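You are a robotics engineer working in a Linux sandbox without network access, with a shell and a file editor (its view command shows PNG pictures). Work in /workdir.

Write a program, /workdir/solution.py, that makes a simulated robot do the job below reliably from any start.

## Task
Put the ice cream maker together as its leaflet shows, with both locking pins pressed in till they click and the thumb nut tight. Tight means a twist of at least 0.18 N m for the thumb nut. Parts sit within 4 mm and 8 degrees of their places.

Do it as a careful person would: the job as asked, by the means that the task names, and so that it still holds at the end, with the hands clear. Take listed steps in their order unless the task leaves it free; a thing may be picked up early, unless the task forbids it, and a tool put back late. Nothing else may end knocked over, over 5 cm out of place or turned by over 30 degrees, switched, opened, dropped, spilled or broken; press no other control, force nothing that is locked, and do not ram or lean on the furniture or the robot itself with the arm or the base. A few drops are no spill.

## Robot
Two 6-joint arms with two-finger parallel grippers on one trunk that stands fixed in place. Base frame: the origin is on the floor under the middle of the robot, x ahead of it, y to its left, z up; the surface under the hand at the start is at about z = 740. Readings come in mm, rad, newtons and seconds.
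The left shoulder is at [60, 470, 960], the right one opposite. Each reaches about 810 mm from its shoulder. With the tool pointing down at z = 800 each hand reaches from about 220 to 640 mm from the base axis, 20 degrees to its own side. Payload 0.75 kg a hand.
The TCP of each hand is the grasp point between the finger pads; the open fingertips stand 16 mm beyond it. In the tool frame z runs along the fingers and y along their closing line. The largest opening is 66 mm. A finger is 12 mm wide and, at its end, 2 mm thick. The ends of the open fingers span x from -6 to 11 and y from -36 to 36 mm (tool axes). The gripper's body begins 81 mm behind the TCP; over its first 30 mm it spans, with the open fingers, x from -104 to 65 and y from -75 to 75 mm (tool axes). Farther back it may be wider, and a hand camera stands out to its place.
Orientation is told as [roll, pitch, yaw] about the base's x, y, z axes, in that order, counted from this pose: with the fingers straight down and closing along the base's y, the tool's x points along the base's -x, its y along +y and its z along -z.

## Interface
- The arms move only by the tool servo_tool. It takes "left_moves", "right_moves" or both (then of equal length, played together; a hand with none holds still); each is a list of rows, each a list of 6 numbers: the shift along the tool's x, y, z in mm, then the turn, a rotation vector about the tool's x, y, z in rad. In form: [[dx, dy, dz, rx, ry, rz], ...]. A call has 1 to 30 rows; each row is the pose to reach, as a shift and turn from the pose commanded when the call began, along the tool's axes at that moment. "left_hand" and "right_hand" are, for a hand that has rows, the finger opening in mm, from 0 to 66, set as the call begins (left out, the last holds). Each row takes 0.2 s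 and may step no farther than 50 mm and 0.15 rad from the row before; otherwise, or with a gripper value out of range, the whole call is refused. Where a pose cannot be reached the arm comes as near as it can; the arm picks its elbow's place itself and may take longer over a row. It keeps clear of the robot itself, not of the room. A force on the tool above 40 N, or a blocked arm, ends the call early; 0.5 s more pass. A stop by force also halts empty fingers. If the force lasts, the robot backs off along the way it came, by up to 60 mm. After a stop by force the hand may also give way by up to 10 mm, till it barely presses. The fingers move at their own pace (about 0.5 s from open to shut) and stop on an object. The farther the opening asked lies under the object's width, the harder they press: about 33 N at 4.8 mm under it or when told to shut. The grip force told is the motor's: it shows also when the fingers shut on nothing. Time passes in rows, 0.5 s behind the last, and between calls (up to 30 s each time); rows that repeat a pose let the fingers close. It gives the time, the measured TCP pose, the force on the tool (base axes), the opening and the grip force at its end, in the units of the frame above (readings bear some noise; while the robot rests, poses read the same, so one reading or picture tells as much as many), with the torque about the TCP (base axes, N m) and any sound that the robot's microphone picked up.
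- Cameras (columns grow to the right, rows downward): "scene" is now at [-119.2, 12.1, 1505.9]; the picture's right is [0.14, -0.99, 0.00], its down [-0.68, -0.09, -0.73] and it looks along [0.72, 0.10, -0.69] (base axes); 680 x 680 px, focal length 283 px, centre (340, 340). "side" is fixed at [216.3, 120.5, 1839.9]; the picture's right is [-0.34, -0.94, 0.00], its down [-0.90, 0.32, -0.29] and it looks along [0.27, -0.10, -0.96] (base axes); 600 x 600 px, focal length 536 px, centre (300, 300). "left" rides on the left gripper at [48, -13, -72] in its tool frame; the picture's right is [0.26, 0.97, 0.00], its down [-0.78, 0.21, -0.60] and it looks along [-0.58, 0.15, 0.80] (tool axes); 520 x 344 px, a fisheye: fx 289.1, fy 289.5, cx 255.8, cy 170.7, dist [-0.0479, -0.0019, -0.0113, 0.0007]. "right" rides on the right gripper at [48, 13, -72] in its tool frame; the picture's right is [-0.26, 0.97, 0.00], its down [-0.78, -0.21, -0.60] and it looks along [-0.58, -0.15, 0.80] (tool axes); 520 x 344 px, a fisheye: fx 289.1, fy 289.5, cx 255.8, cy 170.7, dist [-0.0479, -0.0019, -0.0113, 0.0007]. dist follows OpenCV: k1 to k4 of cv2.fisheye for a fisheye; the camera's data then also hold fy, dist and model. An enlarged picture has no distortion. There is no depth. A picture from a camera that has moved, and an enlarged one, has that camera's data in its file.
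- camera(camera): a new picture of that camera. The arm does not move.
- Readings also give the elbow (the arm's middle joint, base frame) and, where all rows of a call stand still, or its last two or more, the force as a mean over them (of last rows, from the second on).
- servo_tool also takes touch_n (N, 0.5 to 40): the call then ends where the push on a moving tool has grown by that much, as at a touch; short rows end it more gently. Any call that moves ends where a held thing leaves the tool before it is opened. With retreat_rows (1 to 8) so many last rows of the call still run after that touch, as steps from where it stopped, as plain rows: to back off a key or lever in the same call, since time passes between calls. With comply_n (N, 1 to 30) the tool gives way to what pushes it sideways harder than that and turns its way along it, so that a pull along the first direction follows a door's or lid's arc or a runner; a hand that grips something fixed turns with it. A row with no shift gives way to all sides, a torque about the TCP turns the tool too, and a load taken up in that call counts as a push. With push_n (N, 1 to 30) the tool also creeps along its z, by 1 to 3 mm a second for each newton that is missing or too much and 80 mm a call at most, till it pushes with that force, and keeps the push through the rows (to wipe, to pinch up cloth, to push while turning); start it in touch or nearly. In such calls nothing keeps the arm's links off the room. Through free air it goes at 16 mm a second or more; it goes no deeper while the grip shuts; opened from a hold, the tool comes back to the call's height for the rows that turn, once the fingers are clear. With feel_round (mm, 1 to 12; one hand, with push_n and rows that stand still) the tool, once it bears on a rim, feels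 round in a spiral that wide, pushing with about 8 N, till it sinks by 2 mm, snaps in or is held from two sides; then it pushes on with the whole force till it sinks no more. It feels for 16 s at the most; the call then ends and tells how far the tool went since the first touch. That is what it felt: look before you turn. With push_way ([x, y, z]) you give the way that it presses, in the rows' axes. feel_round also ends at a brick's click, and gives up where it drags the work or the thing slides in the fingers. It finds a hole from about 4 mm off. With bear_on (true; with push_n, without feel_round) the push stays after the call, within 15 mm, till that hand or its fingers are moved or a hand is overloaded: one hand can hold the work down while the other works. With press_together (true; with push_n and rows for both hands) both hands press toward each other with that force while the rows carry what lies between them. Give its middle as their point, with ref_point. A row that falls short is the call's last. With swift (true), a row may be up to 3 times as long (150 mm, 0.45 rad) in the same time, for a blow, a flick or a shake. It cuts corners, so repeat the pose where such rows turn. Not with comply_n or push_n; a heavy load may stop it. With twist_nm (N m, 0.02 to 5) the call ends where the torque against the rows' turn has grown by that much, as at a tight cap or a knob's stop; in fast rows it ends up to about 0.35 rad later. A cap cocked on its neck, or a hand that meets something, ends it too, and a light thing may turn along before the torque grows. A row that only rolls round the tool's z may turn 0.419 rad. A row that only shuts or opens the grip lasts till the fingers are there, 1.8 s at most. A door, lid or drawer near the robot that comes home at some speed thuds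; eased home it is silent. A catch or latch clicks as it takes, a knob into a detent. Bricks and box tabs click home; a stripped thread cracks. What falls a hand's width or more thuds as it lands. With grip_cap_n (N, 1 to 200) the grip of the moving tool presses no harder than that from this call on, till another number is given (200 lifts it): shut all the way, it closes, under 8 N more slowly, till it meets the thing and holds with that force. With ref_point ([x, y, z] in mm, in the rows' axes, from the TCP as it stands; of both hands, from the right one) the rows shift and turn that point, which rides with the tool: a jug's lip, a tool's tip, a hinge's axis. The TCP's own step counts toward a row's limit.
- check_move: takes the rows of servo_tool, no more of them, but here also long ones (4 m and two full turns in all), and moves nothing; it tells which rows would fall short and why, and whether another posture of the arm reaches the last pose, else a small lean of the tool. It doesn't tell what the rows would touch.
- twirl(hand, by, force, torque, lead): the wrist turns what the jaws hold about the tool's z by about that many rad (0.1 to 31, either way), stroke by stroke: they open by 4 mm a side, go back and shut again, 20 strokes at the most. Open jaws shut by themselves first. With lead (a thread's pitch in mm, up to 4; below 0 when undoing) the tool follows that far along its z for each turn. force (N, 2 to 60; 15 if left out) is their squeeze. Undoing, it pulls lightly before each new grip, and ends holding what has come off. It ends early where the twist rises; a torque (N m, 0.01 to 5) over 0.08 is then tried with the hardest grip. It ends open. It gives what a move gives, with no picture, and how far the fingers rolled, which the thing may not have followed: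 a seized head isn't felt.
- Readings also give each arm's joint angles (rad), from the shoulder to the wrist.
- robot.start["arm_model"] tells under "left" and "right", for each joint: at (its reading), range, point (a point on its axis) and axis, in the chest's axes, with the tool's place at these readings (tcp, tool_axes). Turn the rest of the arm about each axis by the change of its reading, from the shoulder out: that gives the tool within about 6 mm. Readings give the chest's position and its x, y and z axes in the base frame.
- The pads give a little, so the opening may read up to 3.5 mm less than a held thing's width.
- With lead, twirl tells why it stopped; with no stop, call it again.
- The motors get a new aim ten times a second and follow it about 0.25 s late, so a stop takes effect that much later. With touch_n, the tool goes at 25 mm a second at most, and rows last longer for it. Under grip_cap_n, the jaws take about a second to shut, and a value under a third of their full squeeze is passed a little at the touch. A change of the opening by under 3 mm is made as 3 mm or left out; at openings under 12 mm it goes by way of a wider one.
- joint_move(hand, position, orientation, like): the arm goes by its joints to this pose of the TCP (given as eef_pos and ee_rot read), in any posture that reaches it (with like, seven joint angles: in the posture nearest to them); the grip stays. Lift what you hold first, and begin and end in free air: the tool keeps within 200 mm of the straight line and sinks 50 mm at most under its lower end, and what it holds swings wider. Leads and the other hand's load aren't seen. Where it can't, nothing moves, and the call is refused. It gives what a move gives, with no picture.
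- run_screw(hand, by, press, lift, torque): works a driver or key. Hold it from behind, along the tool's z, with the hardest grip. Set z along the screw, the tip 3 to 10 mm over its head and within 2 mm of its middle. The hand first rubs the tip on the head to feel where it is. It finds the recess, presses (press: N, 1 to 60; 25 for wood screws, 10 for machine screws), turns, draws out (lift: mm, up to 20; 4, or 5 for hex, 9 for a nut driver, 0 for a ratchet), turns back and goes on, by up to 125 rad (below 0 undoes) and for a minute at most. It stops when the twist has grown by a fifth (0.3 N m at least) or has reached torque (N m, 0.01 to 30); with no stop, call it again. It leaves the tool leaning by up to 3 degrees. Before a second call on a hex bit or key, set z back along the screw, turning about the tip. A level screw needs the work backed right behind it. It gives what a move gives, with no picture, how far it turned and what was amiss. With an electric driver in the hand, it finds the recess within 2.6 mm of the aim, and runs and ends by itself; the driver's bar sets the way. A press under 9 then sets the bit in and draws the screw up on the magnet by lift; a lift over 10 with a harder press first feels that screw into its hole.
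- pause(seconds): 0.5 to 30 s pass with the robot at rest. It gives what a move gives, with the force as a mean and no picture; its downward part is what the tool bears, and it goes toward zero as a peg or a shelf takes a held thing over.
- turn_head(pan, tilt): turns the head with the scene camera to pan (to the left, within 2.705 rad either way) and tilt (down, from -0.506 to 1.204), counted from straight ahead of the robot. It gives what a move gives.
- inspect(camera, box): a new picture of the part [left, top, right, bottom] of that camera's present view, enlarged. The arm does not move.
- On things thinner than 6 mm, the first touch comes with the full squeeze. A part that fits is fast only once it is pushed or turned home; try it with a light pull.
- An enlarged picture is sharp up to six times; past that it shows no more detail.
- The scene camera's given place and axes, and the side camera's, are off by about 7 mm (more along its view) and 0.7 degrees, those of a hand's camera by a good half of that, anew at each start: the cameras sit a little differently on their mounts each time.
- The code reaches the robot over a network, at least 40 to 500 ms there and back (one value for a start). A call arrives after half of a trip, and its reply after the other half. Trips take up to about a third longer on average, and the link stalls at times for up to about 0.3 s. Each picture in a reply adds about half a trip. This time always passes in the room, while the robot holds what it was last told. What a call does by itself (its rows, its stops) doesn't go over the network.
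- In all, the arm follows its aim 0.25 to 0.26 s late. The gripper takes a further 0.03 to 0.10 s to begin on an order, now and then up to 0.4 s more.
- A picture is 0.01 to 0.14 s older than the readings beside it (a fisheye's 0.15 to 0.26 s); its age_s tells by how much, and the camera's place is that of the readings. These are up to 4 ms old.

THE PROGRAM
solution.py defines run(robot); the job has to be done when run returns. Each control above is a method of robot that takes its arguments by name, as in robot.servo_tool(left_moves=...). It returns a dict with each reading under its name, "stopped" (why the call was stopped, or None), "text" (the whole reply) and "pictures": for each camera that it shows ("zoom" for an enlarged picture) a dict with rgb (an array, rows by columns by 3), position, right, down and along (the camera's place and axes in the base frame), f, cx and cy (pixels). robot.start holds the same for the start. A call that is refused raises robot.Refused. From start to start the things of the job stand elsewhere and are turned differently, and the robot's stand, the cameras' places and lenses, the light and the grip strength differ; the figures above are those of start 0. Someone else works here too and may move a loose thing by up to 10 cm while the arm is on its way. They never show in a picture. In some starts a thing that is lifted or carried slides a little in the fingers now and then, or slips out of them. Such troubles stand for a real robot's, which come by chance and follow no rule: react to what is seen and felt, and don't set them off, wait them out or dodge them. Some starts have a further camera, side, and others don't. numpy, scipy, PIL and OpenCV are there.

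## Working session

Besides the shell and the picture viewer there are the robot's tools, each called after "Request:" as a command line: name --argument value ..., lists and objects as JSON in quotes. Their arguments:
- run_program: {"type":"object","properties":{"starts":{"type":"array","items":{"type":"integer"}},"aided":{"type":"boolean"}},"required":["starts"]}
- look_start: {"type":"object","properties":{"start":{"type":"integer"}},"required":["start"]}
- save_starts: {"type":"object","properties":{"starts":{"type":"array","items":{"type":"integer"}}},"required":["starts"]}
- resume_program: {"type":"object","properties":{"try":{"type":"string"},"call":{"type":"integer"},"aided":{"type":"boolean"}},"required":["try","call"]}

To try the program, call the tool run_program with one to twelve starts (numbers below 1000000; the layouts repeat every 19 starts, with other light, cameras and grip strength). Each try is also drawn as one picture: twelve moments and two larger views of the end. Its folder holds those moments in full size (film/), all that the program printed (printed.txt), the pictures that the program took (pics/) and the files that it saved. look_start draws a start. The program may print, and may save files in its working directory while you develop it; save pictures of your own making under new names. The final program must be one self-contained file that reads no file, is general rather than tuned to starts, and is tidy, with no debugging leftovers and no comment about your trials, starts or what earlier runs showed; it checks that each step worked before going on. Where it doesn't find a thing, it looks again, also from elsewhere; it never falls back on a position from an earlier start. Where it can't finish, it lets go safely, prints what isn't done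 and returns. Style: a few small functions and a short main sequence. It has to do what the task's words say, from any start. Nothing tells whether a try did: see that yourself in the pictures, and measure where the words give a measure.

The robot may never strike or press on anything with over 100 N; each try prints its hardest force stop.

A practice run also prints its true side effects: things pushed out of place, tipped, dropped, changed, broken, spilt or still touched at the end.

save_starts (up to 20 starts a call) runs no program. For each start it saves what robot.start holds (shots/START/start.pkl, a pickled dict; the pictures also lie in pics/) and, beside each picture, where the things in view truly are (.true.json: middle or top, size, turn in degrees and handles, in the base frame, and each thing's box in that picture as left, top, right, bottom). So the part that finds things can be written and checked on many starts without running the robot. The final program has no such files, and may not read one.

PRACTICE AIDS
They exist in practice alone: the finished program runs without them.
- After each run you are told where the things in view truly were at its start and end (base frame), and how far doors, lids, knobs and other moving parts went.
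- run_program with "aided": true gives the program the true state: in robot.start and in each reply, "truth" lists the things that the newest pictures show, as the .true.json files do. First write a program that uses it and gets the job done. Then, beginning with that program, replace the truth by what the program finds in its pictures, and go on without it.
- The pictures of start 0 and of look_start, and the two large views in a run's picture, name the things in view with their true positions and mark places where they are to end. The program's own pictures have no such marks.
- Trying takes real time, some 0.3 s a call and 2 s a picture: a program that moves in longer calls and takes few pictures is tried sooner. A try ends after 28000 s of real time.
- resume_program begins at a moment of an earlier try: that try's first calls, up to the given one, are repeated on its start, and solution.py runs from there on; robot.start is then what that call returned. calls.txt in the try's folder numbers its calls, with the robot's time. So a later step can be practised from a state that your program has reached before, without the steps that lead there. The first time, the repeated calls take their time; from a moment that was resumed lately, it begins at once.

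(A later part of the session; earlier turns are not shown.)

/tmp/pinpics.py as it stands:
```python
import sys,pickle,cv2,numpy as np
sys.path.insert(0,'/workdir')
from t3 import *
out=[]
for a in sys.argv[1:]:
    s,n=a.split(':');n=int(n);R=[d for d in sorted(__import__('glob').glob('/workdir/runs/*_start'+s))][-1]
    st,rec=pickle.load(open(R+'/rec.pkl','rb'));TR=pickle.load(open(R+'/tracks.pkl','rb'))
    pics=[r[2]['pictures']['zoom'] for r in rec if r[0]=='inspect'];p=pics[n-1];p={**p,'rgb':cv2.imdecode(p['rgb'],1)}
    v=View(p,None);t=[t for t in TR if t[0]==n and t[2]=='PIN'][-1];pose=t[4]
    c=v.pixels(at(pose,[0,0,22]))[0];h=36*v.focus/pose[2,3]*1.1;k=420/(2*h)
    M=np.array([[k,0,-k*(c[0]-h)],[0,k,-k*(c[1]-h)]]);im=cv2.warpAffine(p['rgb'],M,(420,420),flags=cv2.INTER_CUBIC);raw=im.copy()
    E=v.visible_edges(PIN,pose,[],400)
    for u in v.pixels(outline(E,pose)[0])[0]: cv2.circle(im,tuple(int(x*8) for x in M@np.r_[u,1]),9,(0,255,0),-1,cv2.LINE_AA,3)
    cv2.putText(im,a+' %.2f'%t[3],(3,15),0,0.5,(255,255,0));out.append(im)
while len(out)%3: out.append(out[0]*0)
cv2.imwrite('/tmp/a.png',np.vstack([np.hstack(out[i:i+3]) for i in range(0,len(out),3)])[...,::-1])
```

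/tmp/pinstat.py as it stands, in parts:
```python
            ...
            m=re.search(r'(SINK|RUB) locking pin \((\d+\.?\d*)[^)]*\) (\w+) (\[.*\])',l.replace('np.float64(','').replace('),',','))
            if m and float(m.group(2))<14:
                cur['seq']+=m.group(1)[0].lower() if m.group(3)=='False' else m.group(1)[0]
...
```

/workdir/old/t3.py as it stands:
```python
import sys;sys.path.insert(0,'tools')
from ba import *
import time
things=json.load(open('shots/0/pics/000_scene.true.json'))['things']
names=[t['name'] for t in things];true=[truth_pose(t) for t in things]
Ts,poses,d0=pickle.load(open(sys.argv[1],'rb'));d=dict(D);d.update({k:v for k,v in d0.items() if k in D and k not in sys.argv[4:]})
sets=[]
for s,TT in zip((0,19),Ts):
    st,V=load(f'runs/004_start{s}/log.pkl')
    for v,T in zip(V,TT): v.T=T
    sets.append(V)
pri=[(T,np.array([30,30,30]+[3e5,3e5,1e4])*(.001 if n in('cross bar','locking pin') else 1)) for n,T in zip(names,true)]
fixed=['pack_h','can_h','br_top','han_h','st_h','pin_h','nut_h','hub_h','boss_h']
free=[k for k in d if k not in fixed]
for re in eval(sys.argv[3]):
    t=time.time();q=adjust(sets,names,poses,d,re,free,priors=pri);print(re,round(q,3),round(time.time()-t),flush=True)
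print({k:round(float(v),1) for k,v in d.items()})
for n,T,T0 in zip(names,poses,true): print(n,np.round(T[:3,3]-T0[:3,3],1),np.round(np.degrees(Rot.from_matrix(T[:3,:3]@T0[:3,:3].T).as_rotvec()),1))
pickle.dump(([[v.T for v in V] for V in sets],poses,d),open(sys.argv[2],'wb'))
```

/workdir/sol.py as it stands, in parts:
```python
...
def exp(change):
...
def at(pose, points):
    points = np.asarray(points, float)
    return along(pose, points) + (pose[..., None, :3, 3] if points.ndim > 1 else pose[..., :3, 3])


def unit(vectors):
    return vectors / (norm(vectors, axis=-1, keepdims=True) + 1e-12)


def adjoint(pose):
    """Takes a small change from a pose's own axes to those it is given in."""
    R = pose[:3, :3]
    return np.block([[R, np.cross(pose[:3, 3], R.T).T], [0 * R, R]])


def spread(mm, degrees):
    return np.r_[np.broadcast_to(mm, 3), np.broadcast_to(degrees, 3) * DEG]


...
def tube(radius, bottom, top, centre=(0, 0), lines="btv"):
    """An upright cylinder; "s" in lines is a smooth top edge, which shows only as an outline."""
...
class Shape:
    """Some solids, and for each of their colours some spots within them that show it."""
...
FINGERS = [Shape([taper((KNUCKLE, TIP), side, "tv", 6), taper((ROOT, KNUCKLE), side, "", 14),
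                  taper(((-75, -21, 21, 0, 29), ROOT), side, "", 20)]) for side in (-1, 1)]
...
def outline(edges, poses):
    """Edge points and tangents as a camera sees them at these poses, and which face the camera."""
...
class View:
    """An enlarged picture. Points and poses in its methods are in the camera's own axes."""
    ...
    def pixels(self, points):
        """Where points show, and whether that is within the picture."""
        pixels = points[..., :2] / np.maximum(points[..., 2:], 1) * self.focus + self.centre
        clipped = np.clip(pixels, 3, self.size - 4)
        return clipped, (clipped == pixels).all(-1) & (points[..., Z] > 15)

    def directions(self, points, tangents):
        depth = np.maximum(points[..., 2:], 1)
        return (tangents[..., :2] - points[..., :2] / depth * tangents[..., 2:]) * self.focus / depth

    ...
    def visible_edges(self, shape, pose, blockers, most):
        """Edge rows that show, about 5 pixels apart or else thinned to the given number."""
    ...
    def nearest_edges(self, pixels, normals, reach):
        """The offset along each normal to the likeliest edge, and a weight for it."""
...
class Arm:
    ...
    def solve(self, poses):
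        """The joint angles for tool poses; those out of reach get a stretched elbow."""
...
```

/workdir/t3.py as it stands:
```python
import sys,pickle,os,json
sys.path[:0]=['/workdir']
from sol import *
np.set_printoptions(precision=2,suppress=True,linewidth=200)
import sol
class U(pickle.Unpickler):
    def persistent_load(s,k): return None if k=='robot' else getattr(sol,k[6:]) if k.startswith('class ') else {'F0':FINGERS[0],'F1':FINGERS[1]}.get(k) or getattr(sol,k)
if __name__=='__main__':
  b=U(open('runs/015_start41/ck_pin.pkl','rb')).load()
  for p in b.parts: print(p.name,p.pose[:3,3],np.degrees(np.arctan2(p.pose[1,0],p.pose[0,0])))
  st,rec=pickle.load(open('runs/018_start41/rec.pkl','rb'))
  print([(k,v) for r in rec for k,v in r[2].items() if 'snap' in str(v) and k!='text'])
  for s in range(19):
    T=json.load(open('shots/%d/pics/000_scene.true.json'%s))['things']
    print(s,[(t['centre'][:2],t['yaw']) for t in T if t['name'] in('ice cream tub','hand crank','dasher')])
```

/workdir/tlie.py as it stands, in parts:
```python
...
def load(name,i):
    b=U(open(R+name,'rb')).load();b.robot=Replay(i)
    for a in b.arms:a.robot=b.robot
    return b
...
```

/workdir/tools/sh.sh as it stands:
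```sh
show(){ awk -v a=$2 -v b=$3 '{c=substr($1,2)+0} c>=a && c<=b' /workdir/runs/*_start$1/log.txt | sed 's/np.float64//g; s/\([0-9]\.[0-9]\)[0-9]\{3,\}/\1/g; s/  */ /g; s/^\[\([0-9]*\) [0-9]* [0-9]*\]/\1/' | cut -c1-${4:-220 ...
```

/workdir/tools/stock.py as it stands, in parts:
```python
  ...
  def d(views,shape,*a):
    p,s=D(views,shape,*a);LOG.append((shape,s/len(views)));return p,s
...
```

View /tmp/a.png

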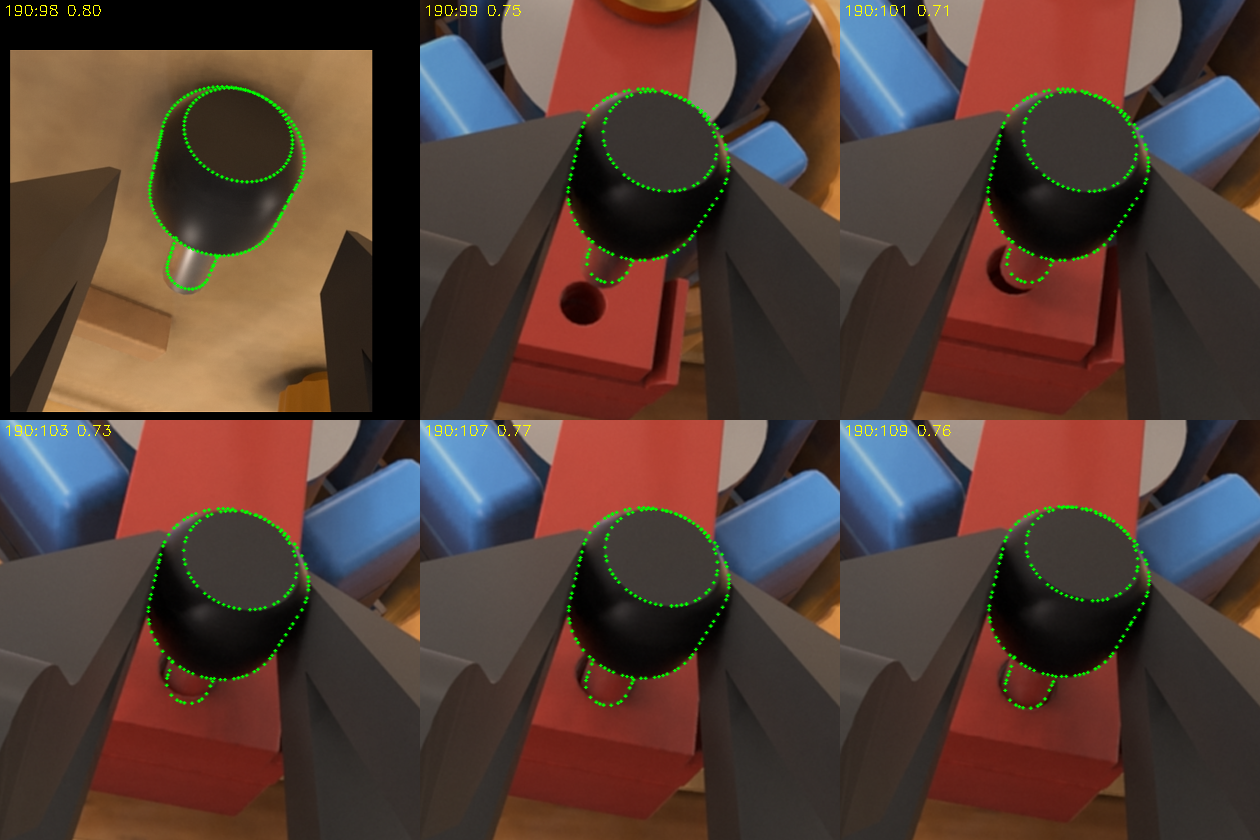

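```bash
cd /workdir; for s in 207 199 191 193 202; do echo $s $(grep "pic.*left.*locking pin" runs/037_start$s/log.txt | grep -v f339 | awk '{print $5":"$10}' | tr '\n' ' '); done; grep "LOOK locking" runs/037_start207/log.txt | cut -c1-200|head -3; sed -i 's/h=36\*/h=25*/' /tmp/pinpics.py; sed -i 's/420/600/g; s/%3/%2/; s/i:i+3/i:i+2/; s/len(out),3/len(out),2/' /tmp/pinpics.py
```

```text
207 95:0.82 96:0.81 97:0.64 99:0.63 101:0.77 103:0.63 105:0.82 106:0.81 107:0.78 108:0.80 109:0.77 110:0.71 112:0.70 114:0.83
199 98:0.75 99:0.83 100:0.71 102:0.64 104:0.74 106:0.74 108:0.78 109:0.78 110:0.69 111:0.77 112:0.60 114:0.57 116:0.78
191 95:0.76 96:0.77 97:0.72 99:0.67 101:0.82 103:0.59 105:0.33 112:0.66 113:0.72 114:0.76 115:0.78 116:0.60 118:0.66 120:0.68 122:0.78
193 95:0.71 96:0.76 97:0.80 99:0.73 101:0.80 103:0.76 105:0.70 107:0.75 108:0.81 109:0.70 110:0.79 111:0.77 112:0.70 114:0.74 116:0.76
202 95:0.86 96:0.89 97:0.68 99:0.55 101:0.80 103:0.64 105:0.67 106:0.66 107:0.73 108:0.77 109:0.78 110:0.62 112:0.66 114:0.72 116:0.62
[331 778 3081] LOOK locking pin [-1.1 -5.3 51.7 -2.5  1.2 -0.3] base [  0.6   0.6 147.6   0.1   0.9 179.7] hand [ 22.6  -0.9 -30.8 -42.2 -40.   82.3] 
[334 784 3107] LOOK locking pin [-1.  -0.  34.6  1.   0.1 -0.2] base [  0.7   0.5 147.6   0.1   1.5 179.6] hand [ 22.1  -0.7 -31.2 -41.3 -39.6  82.6] 
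[353 814 3263] LOOK locking pin [-0.1  2.  11.   1.7 -0.1 -0.4] base [ 326.3   -6.6  740.     0.1   -0.1 -163.8] hand  
```

```bash
cd /workdir; python3 /tmp/pinpics.py 207:95 207:97 199:100 193:96
```

```text
(no output)
```

View /tmp/a.png

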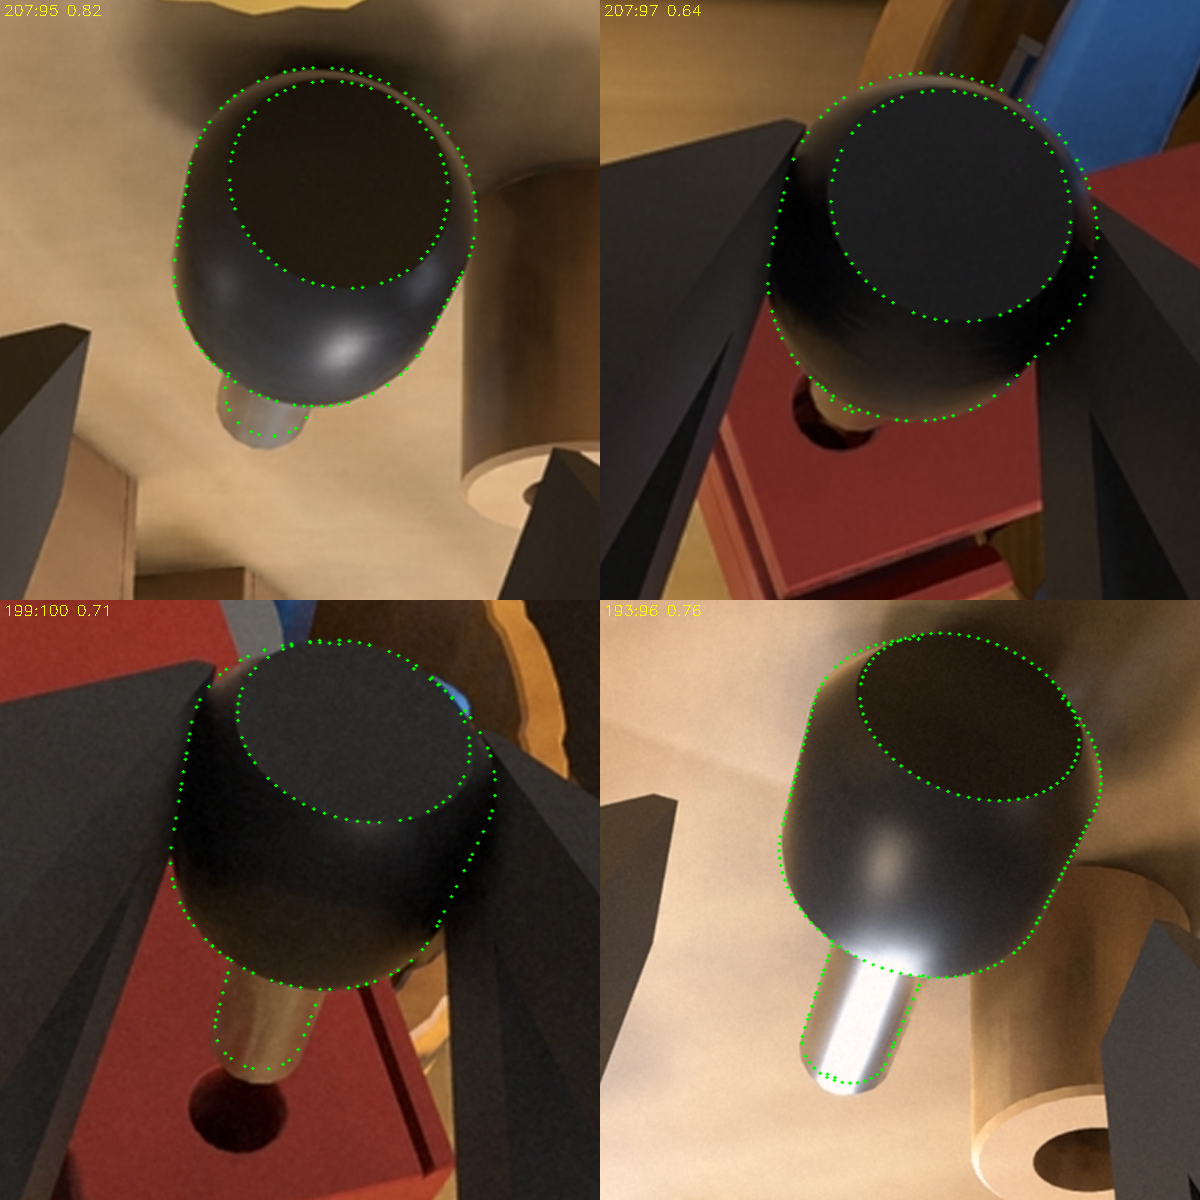

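```bash
cd /workdir; python3 - <<'E'
import json
T=json.load(open('shots/0/pics/000_scene.true.json'))['things']
print([t for t in T if 'pin' in t['name']][:1])
E
cat > tpin.py <<'E'
from t3 import *
import glob
if not os.path.exists('/tmp/pinviews.pkl'):
    D=[]
    for R in sorted(glob.glob('runs/03[67]_start*')):
        if not os.path.exists(R+'/rec.pkl'): continue
        st,rec=pickle.load(open(R+'/rec.pkl','rb'));TR=pickle.load(open(R+'/tracks.pkl','rb'))
        pics=[r[2]['pictures']['zoom'] for r in rec if r[0]=='inspect'];k=0
        for n,cam,name,q,pose,B in TR:
            if name=='PIN' and cam!='scene' and q>0.5 and pose[2,3]<175 and k<16:
                D.append((R[-3:],n,pics[n-1],pose,B));k+=1
    pickle.dump(D,open('/tmp/pinviews.pkl','wb'))
D=pickle.load(open('/tmp/pinviews.pkl','rb'))
def shape(n): return {'F0':FINGERS[0],'F1':FINGERS[1]}.get(n) or getattr(sol,n)
def los(pose): return np.degrees(np.arccos(-unit(at(pose,[0,0,30]))@pose[:3,2]))
if __name__=='__main__':
    print(len(D));print(np.histogram([los(d[3]) for d in D],np.arange(0,181,10))[0])
    print([(d[0],d[1],round(los(d[3]))) for d in D if los(d[3])>62])
E
python3 tpin.py
```

```text
[{'name': 'locking pin', 'centre': [466.0, 381.0, 757.0], 'size': [21.0, 21.0, 42.0], 'yaw': 26.0, 'tilt': 90, 'foot_top_z': [743.0, 770.0], 'box': [254, 369, 266, 375]}]
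330
[  8   5  67 105  70  16  17   2   4  10  10  12   2   2   0   0   0   0]
[('175', 105, 90), ('175', 106, 90), ('175', 110, 108), ('175', 111, 113), ('177', 97, 69), ('177', 98, 68), ('177', 109, 103), ('177', 110, 112), ('178', 108, 98), ('178', 109, 109), ('178', 110, 114), ('179', 113, 89), ('179', 114, 91), ('179', 115, 98), ('179', 117, 98), ('179', 119, 92), ('180', 105, 68), ('180', 106, 68), ('182', 100, 121), ('182', 101, 133), ('182', 121, 88), ('182', 122, 92), ('182', 123, 101), ('182', 125, 101), ('182', 127, 95), ('186', 124, 78), ('186', 125, 90), ('186', 126, 89), ('187', 103, 69), ('187', 104, 65), ('187', 116, 67), ('187', 117, 68), ('188', 105, 69), ('188', 106, 67), ('171', 95, 70), ('171', 96, 66), ('171', 108, 111), ('171', 109, 113), ('190', 95, 110), ('190', 96, 114), ('191', 112, 106), ('191', 113, 110), ('193', 107, 123), ('193', 108, 132), ('195', 138, 110), ('196', 97, 71), ('196', 98, 67), ('196', 118, 105), ('196', 119, 113), ('199', 108, 66), ('199', 109, 65), ('200', 112, 67), ('200', 113, 63), ('202', 105, 97), ('202', 106, 101), ('203', 105, 113), ('203', 106, 111), ('207', 105, 103), ('207', 106, 112)]
```

```bash
cd /workdir; sed -i 's/h=25\*/h=26*/' /tmp/pinpics.py; python3 /tmp/pinpics.py 175:106 179:114 186:126 182:122
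```

```text
(no output)
```

View /tmp/a.png

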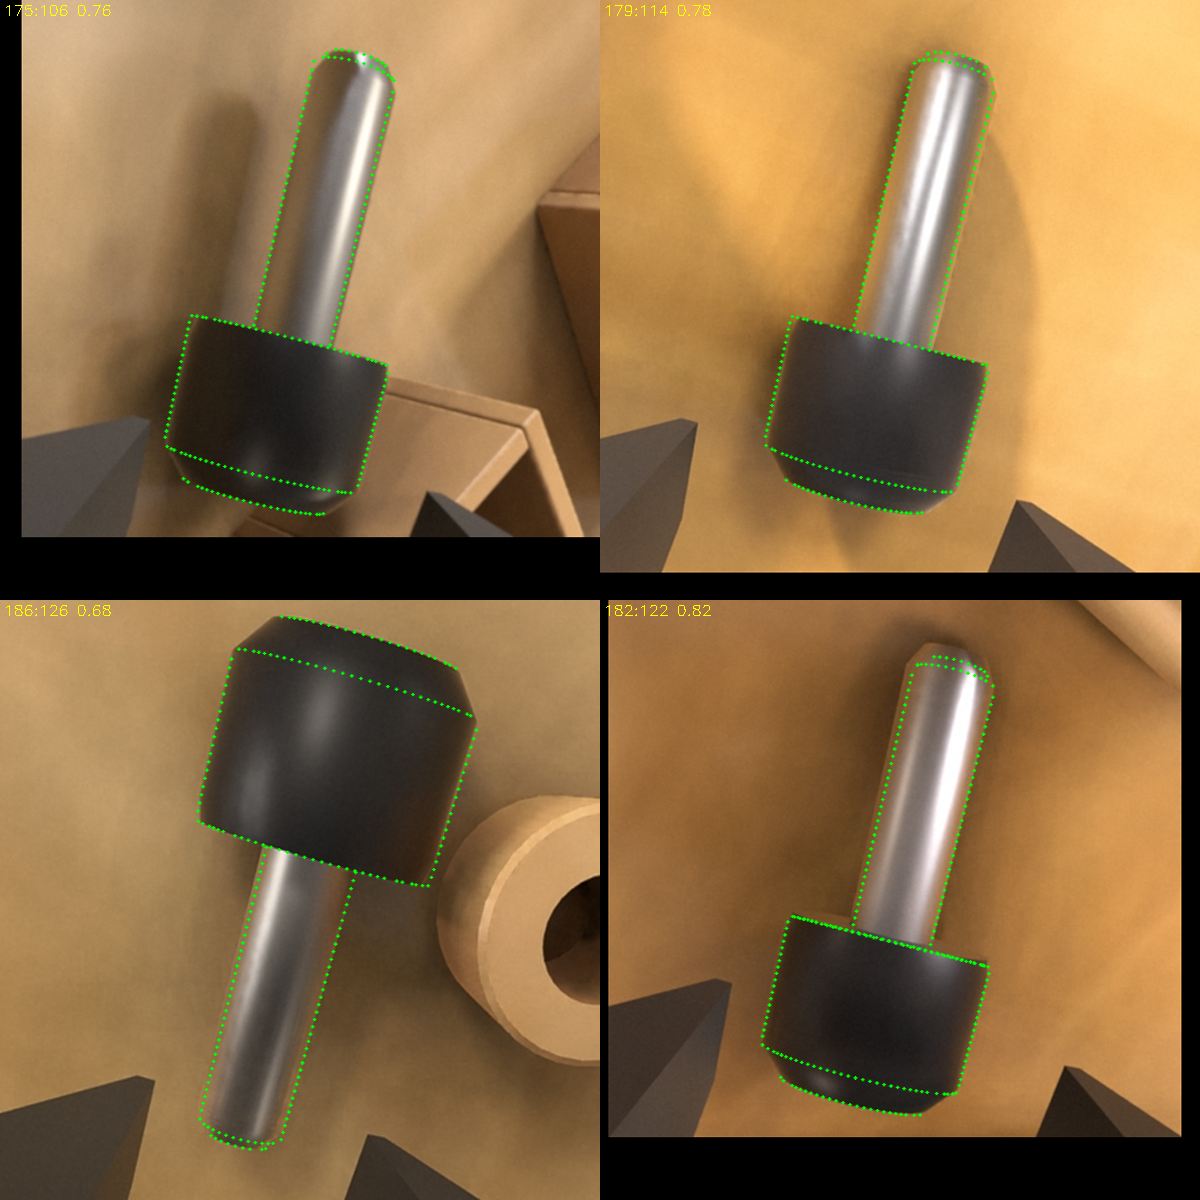

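```bash
cd /workdir; cat > tpin2.py <<'E'
from tpin import *
import time
cv2.setNumThreads(1)
sel=[d for d in D if los(d[3])<62][::3]+[d for d in D if los(d[3])>=62][::2]
V=[(View({**d[2],'rgb':cv2.imdecode(d[2]['rgb'],1)},None),d[3],[(shape(a),c) for a,c in d[4]]) for d in sel]
names='tip_r tip_z shank_r zb R zs rt zt'.split();p=np.array([3,1,4,26.1,10.4,39,7.7,42.])
def make(p): return Shape([tube(p[0],0,p[1],lines='b'),tube(p[2],p[1],p[3],lines='bv'),tube(p[4],p[3],p[5],lines='bsv'),tube(p[6],p[5],p[7],lines='t')])
def groups(E,p):
    z=E[:,2];r=norm(E[:,:2],axis=1);vert=abs(E[:,5])>0.9
    return np.select([vert&(E[:,12]<6),vert,z<0.1,z<5,z<30,z<p[7]-0.1],[2,4,0,1,3,5],6)
def resid(v,S,pose,B,reach):
    E=v.visible_edges(S,pose,B,400);pts,tan,_=outline(E,pose)
    nor=unit(v.directions(pts,tan))[:,::-1]*[-1,1];off,found=v.nearest_edges(v.pixels(pts)[0],nor,reach)
    return E,pts,nor,off,found
def dpoints(E,g):
    "how the local edge points move with each parameter"
    J=np.zeros((len(E),3,8));rad=unit(E[:,:3]*[1,1,0]);up=np.array([0,0,1.])
    for k,(ir,iz) in {0:(0,None),1:(2,1),3:(4,3),5:(4,5),6:(6,7)}.items():
        J[g==k,:,ir]=rad[g==k]
        if iz: J[g==k,:,iz]=up
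    return J
poses=[x[1] for x in V]
for it,reach in enumerate((7,7,5,5,4,3,2,2,1.5,1.5)):
    S=make(p);H=np.diag(1/np.array([.5,1,.5,.5,.3,.5,.5,.01])**2);b=np.zeros(8);loc=[];stat=[[] for _ in range(7)]
    for (v,_,B),pose in zip(V,poses):
        E,pts,nor,off,found=resid(v,S,pose,B,reach);g=groups(E,p)
        pull=np.c_[nor,-(nor*pts[:,:2]).sum(1)/pts[:,2]]*v.focus/pts[:,2:]
        A=np.c_[pull,np.cross(pts,pull)]@adjoint(pose);J=dpoints(E,g)
        lp=at(inv(pose),pts)
        for k,ir in((2,2),(4,4)): J[g==k,:,ir]=unit(lp[g==k]*[1,1,0])
        C=np.einsum('ni,nij->nj',pull@pose[:3,:3],J);w=found/(1+(off/reach)**2)**2*np.where(g<=1,3,1)
        Haa=A.T*w@A+np.diag(1/spread(2,5)**2);Hac=A.T*w@C;ba=A.T@(w*off)
        H+=C.T*w@C-Hac.T@np.linalg.solve(Haa,Hac);b+=C.T@(w*off)-Hac.T@np.linalg.solve(Haa,ba);loc.append((Haa,Hac,ba))
    dp=np.linalg.solve(H,b);p=p+dp
    poses=[pose@exp(np.linalg.solve(Haa,ba-Hac@dp)) for pose,(Haa,Hac,ba) in zip(poses,loc)]
    dl=np.array([los(a)-los(x[1]) for a,x in zip(poses,V)]);ob=np.array([los(x[1])<62 for x in V])
    print(reach,dict(zip(names,p.round(2).tolist())),'tilt change oblique %.2f +- %.2f side %.2f'%(dl[ob].mean(),dl[ob].std(),dl[~ob].mean()),flush=True)
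E
time python3 tpin2.py
```

```text
7 {'tip_r': 3.21, 'tip_z': 0.8, 'shank_r': 4.08, 'zb': 26.13, 'R': 10.38, 'zs': 39.22, 'rt': 8.01, 'zt': 41.99} tilt change oblique 1.33 +- 0.61 side 0.02
7 {'tip_r': 3.41, 'tip_z': 0.65, 'shank_r': 4.12, 'zb': 26.12, 'R': 10.39, 'zs': 39.24, 'rt': 8.07, 'zt': 41.99} tilt change oblique 1.66 +- 0.76 side -0.07
5 {'tip_r': 3.57, 'tip_z': 0.58, 'shank_r': 4.15, 'zb': 26.12, 'R': 10.41, 'zs': 39.2, 'rt': 8.08, 'zt': 41.99} tilt change oblique 1.62 +- 0.81 side -0.16
5 {'tip_r': 3.73, 'tip_z': 0.46, 'shank_r': 4.16, 'zb': 26.11, 'R': 10.42, 'zs': 39.16, 'rt': 8.08, 'zt': 41.99} tilt change oblique 1.57 +- 0.81 side -0.26
4 {'tip_r': 3.88, 'tip_z': 0.36, 'shank_r': 4.17, 'zb': 26.1, 'R': 10.44, 'zs': 39.12, 'rt': 8.07, 'zt': 41.99} tilt change oblique 1.51 +- 0.81 side -0.38
3 {'tip_r': 4.01, 'tip_z': 0.23, 'shank_r': 4.19, 'zb': 26.08, 'R': 10.45, 'zs': 39.08, 'rt': 8.07, 'zt': 41.99} tilt change oblique 1.40 +- 0.81 side -0.44
2 {'tip_r': 4.12, 'tip_z': 0.14, 'shank_r': 4.21, 'zb': 26.06, 'R': 10.48, 'zs': 39.05, 'rt': 8.07, 'zt': 41.99} tilt change oblique 1.33 +- 0.79 side -0.51
2 {'tip_r': 4.17, 'tip_z': 0.08, 'shank_r': 4.22, 'zb': 26.06, 'R': 10.49, 'zs': 39.03, 'rt': 8.07, 'zt': 41.98} tilt change oblique 1.28 +- 0.78 side -0.61
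1.5 {'tip_r': 4.14, 'tip_z': 0.08, 'shank_r': 4.24, 'zb': 26.07, 'R': 10.5, 'zs': 39.04, 'rt': 8.07, 'zt': 41.98} tilt change oblique 1.32 +- 0.78 side -0.64
1.5 {'tip_r': 4.11, 'tip_z': 0.08, 'shank_r': 4.25, 'zb': 26.07, 'R': 10.51, 'zs': 39.03, 'rt': 8.07, 'zt': 41.98} tilt change oblique 1.34 +- 0.78 side -0.67
real	0m25.161s
user	0m22.675s
sys	0m2.641s
```

```bash
cd /workdir; sed 's/float(m.group(2))<14/float(m.group(2))>14/' /tmp/pinstat.py > /tmp/pinstat2.py; python3 /tmp/pinstat2.py | awk '{print $3, $NF}' | sort | uniq -c | sort -rn; python3 /tmp/pinstat2.py | grep -v " S  " | cut -c1-110 | head -30; . tools/sh.sh; show 171 1180 1243 150 | grep -v " pic " | tail -24
```

```text
     28 S 70
     27 S 60
      3 srsrsrsrsr 60
      3 srsrS 60
      3 srsR 60
      2 srsrsR 60
      2 srS 60
      2 sR 60
      2 S 90
      2 S 80
      2 S 20
      1 srsrsrsR 60
      1 sR 90
      1 sR 70
      1 S 30
      1 S 0
0 171 srsrsrsrsr [-0.6 0.9 27.3 0. [ 0.8 0.9 26.1 0. [ 0.2 -0.2 1 [-1.6 0.5 1.7 1.1 1.3 1. ] 60
0 171 srS        [-0.7 0.7 27.2 0. [-0.5 0. 18.8 0.1 [ -0.7 -0.2  [-1.6 0.5 1.7 1.1 1.3 1. ] 60
0 171 srsrS      [-0.7 1.1 27.3 0. [-1.7 0.5 22.4 0. [ 1.1 -1. 14 [-1.6 0.5 1.7 1.1 1.3 1. ] 60
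0 171 srsrsrsR   [-0.9 0.5 26.9 0. [-1.3 2.5 21.8 0. [ 1.3 -1. 14 [-1.6 0.5 1.7 1.1 1.3 1. ] 60
0 171 srsrsrsrsr [-1. 0.3 27.4 0.3 [ 0.3 0.8 26.9 1. [ 1.4 -0.9 1 [-1.6 0.5 1.7 1.1 1.3 1. ] 60
0 171 srsrS      [-0.9 0.9 26.8 0. [-1.5 0.4 18.5 0. [ -0.1 0.2 1 [-1.6 0.5 1.7 1.1 1.3 1. ] 60
0 190 srsrsrsrsr [ 1.4 -0.9 26.5 - [-0.3 0.7 26. -0. [ 4.5 -0.1 1 [-0.6 0.7 1.4 -1.2 1.1 -1.2] 60
2 173 srsrsR     [-0.8 -0.9 26.5 - [-1.5 0.1 22.5 -0 [ 0.6 0.1 14 [-1.4 0.8 1.2 1.2 1. 1.4] 60
5 157 srsrS      [ 0.4 -1. 27. -0. [ 0.1 0.1 21.8 -0 [ 0.9 -0.6 1 [-1.6 0.4 2. 1.2 1.2 0.9] 60
5 157 sR         [ 1. -0.3 23.4 -0 [-0.4 0. 20.5 0.  [ -0.6 -0.6  [-0.7 0.9 1.1 -1.3 1.2 1.9] 70
5 195 srsR       [ 1.4 1. 27.8 0.4 [-1.1 0.6 21.7 -0 [ -1.8 0.6 1 [-1.6 0.4 2. 1.2 1.2 0.9] 60
6 196 srsR       [-0.5 0.6 27.4 0. [ 0.4 0.2 22.6 0. [ 0.3 -0.3 1 [-1.6 0.5 1.8 1.2 1.1 1. ] 60
9 180 srS        [ 0.9 -0.7 27.7 - [ 2. 0.4 22.7 -0. [ -0.5 0.5 1 [-1.4 0.8 1.2 1.2 1. 1.4] 60
14 166 sR         [-0. 1.1 27.3 0.8 [-2.8 0.3 18.6 0. [ 0.4 0.5 14 [-1.2 0.9 0.9 1.1 0.9 1.6] 60
14 166 sR         [ 2.1 2. 27.1 0.8 [-2.9 -0.3 22. 0. [ -0.8 0.6 1 [-1.2 0.9 0.9 1.1 0.9 1.6] 60
14 166 srsrsR     [ 1. 1.2 26.1 0.8 [-1.7 3.2 21.8 -0 [ 1.7 0.1 14 [-1.2 0.9 0.9 1.1 0.9 1.6] 60
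15 186 srsR       [ 0.9 -0.8 25.4 - [-0.6 1.5 21.1 -0 [ 1.1 0.8 14 [-1.4 0.7 1.3 1.3 0.9 1.4] 60
17 188 sR         [-0.6 -1.2 24.7 - [ 0.8 -0.2 20.8 - [ 0.8 1. 147 [-0.5 0.9 1.4 -1.7 1.4 2.3] 90
1225 AIM locking pin (19, 0.8) [-0.5 0. 19.7 -0. 0.1 0. ]
1226 move left 1 [199. 23. 926.] err [0.5 0. 0.5] w 19.50
1227 move left 1 [199. 22. 925.] err [ 0.3 -0.7 2.8] w 19.50
1228 move left 1 [199. 22. 924.] err [ 0.5 -0.7 4.1] w 19.50
1229 move left 1 [199. 22. 924.] err [ 0.3 -0.9 7.1] w 19.50
1229 SINK locking pin (12.8,) False [-0.7 1.2 14.8 0.5 0.5 -0.1]
1230 move left 1 [199. 22. 924.] err [-2.5 -3.1 4.9] w 19.50
1231 move left 1 [199. 24. 924.] err [ 4.3 -1.6 5.1] w 19.50
1232 move left 1 [199. 22. 924.] err [-0.3 0.7 4.9] w 19.50
1233 move left 1 [199. 26. 924.] err [ 0.4 -2.6 5.2] w 19.50
1234 move left 1 [198. 23. 924.] err [4.2 1.3 4.9] w 19.50
1235 move left 1 [201. 23. 921.] err [0.1 0.2 1.8] w 19.50
1235 RUB locking pin (12.8, 3.6) True [-2.5 -0.3 12. 0.2 0.4 -0.2]
1236 move left 2 [201. 23. 919.] err [2.1 0.1 5.1] w 19.50
1237 move left 1 [201. 23. 919.] err [ 2.1 -0.1 2.9] w 19.50
1238 move left 1 [201. 23. 917.] err [ 2.2 -0.1 3.5] w 19.50
1239 move left 1 [201. 23. 916.] err [2.1 0.1 6.1] w 19.50
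1239 SINK locking pin (-4, 4) False [-2.3 0. 7.2 0.4 0.4 0.3]
1240 move left 1 [198. 23. 915.] err [-2.2 0.3 -1.2] w 29.40
1241 move left 5 [155. 26. 936.] err [-1. 1.6 -6. ] w 29.40
1243 LOOK locking pin [-2.5 -0.1 6.3 -0.7 0.9 0.3] base [309.3 17.6 739.8 0. -0.2 177. ] hand 
1243 SEATED locking pin [-2.5 -0.1 6.3 -0.7 0.9 0.3]
1243 plan left locking pin [212. 23. 879.] cost 3.07 w 0 0 pitch 15 q [-1.3 0.3 1.6 0.2 1.1 -0.8] [-1.3 0.3 1.6 0.2 1.1 -0.8] 0.1s
1243 plan right locking pin [212. 23. 879.] cost 3.10 w 0 0 pitch 15 q [ 1.2 0.4 1.4 0.1 1.1 -0.6] [ 1.2 0.5 1.4 0.2 1.1 -0.6] 0.1s
```

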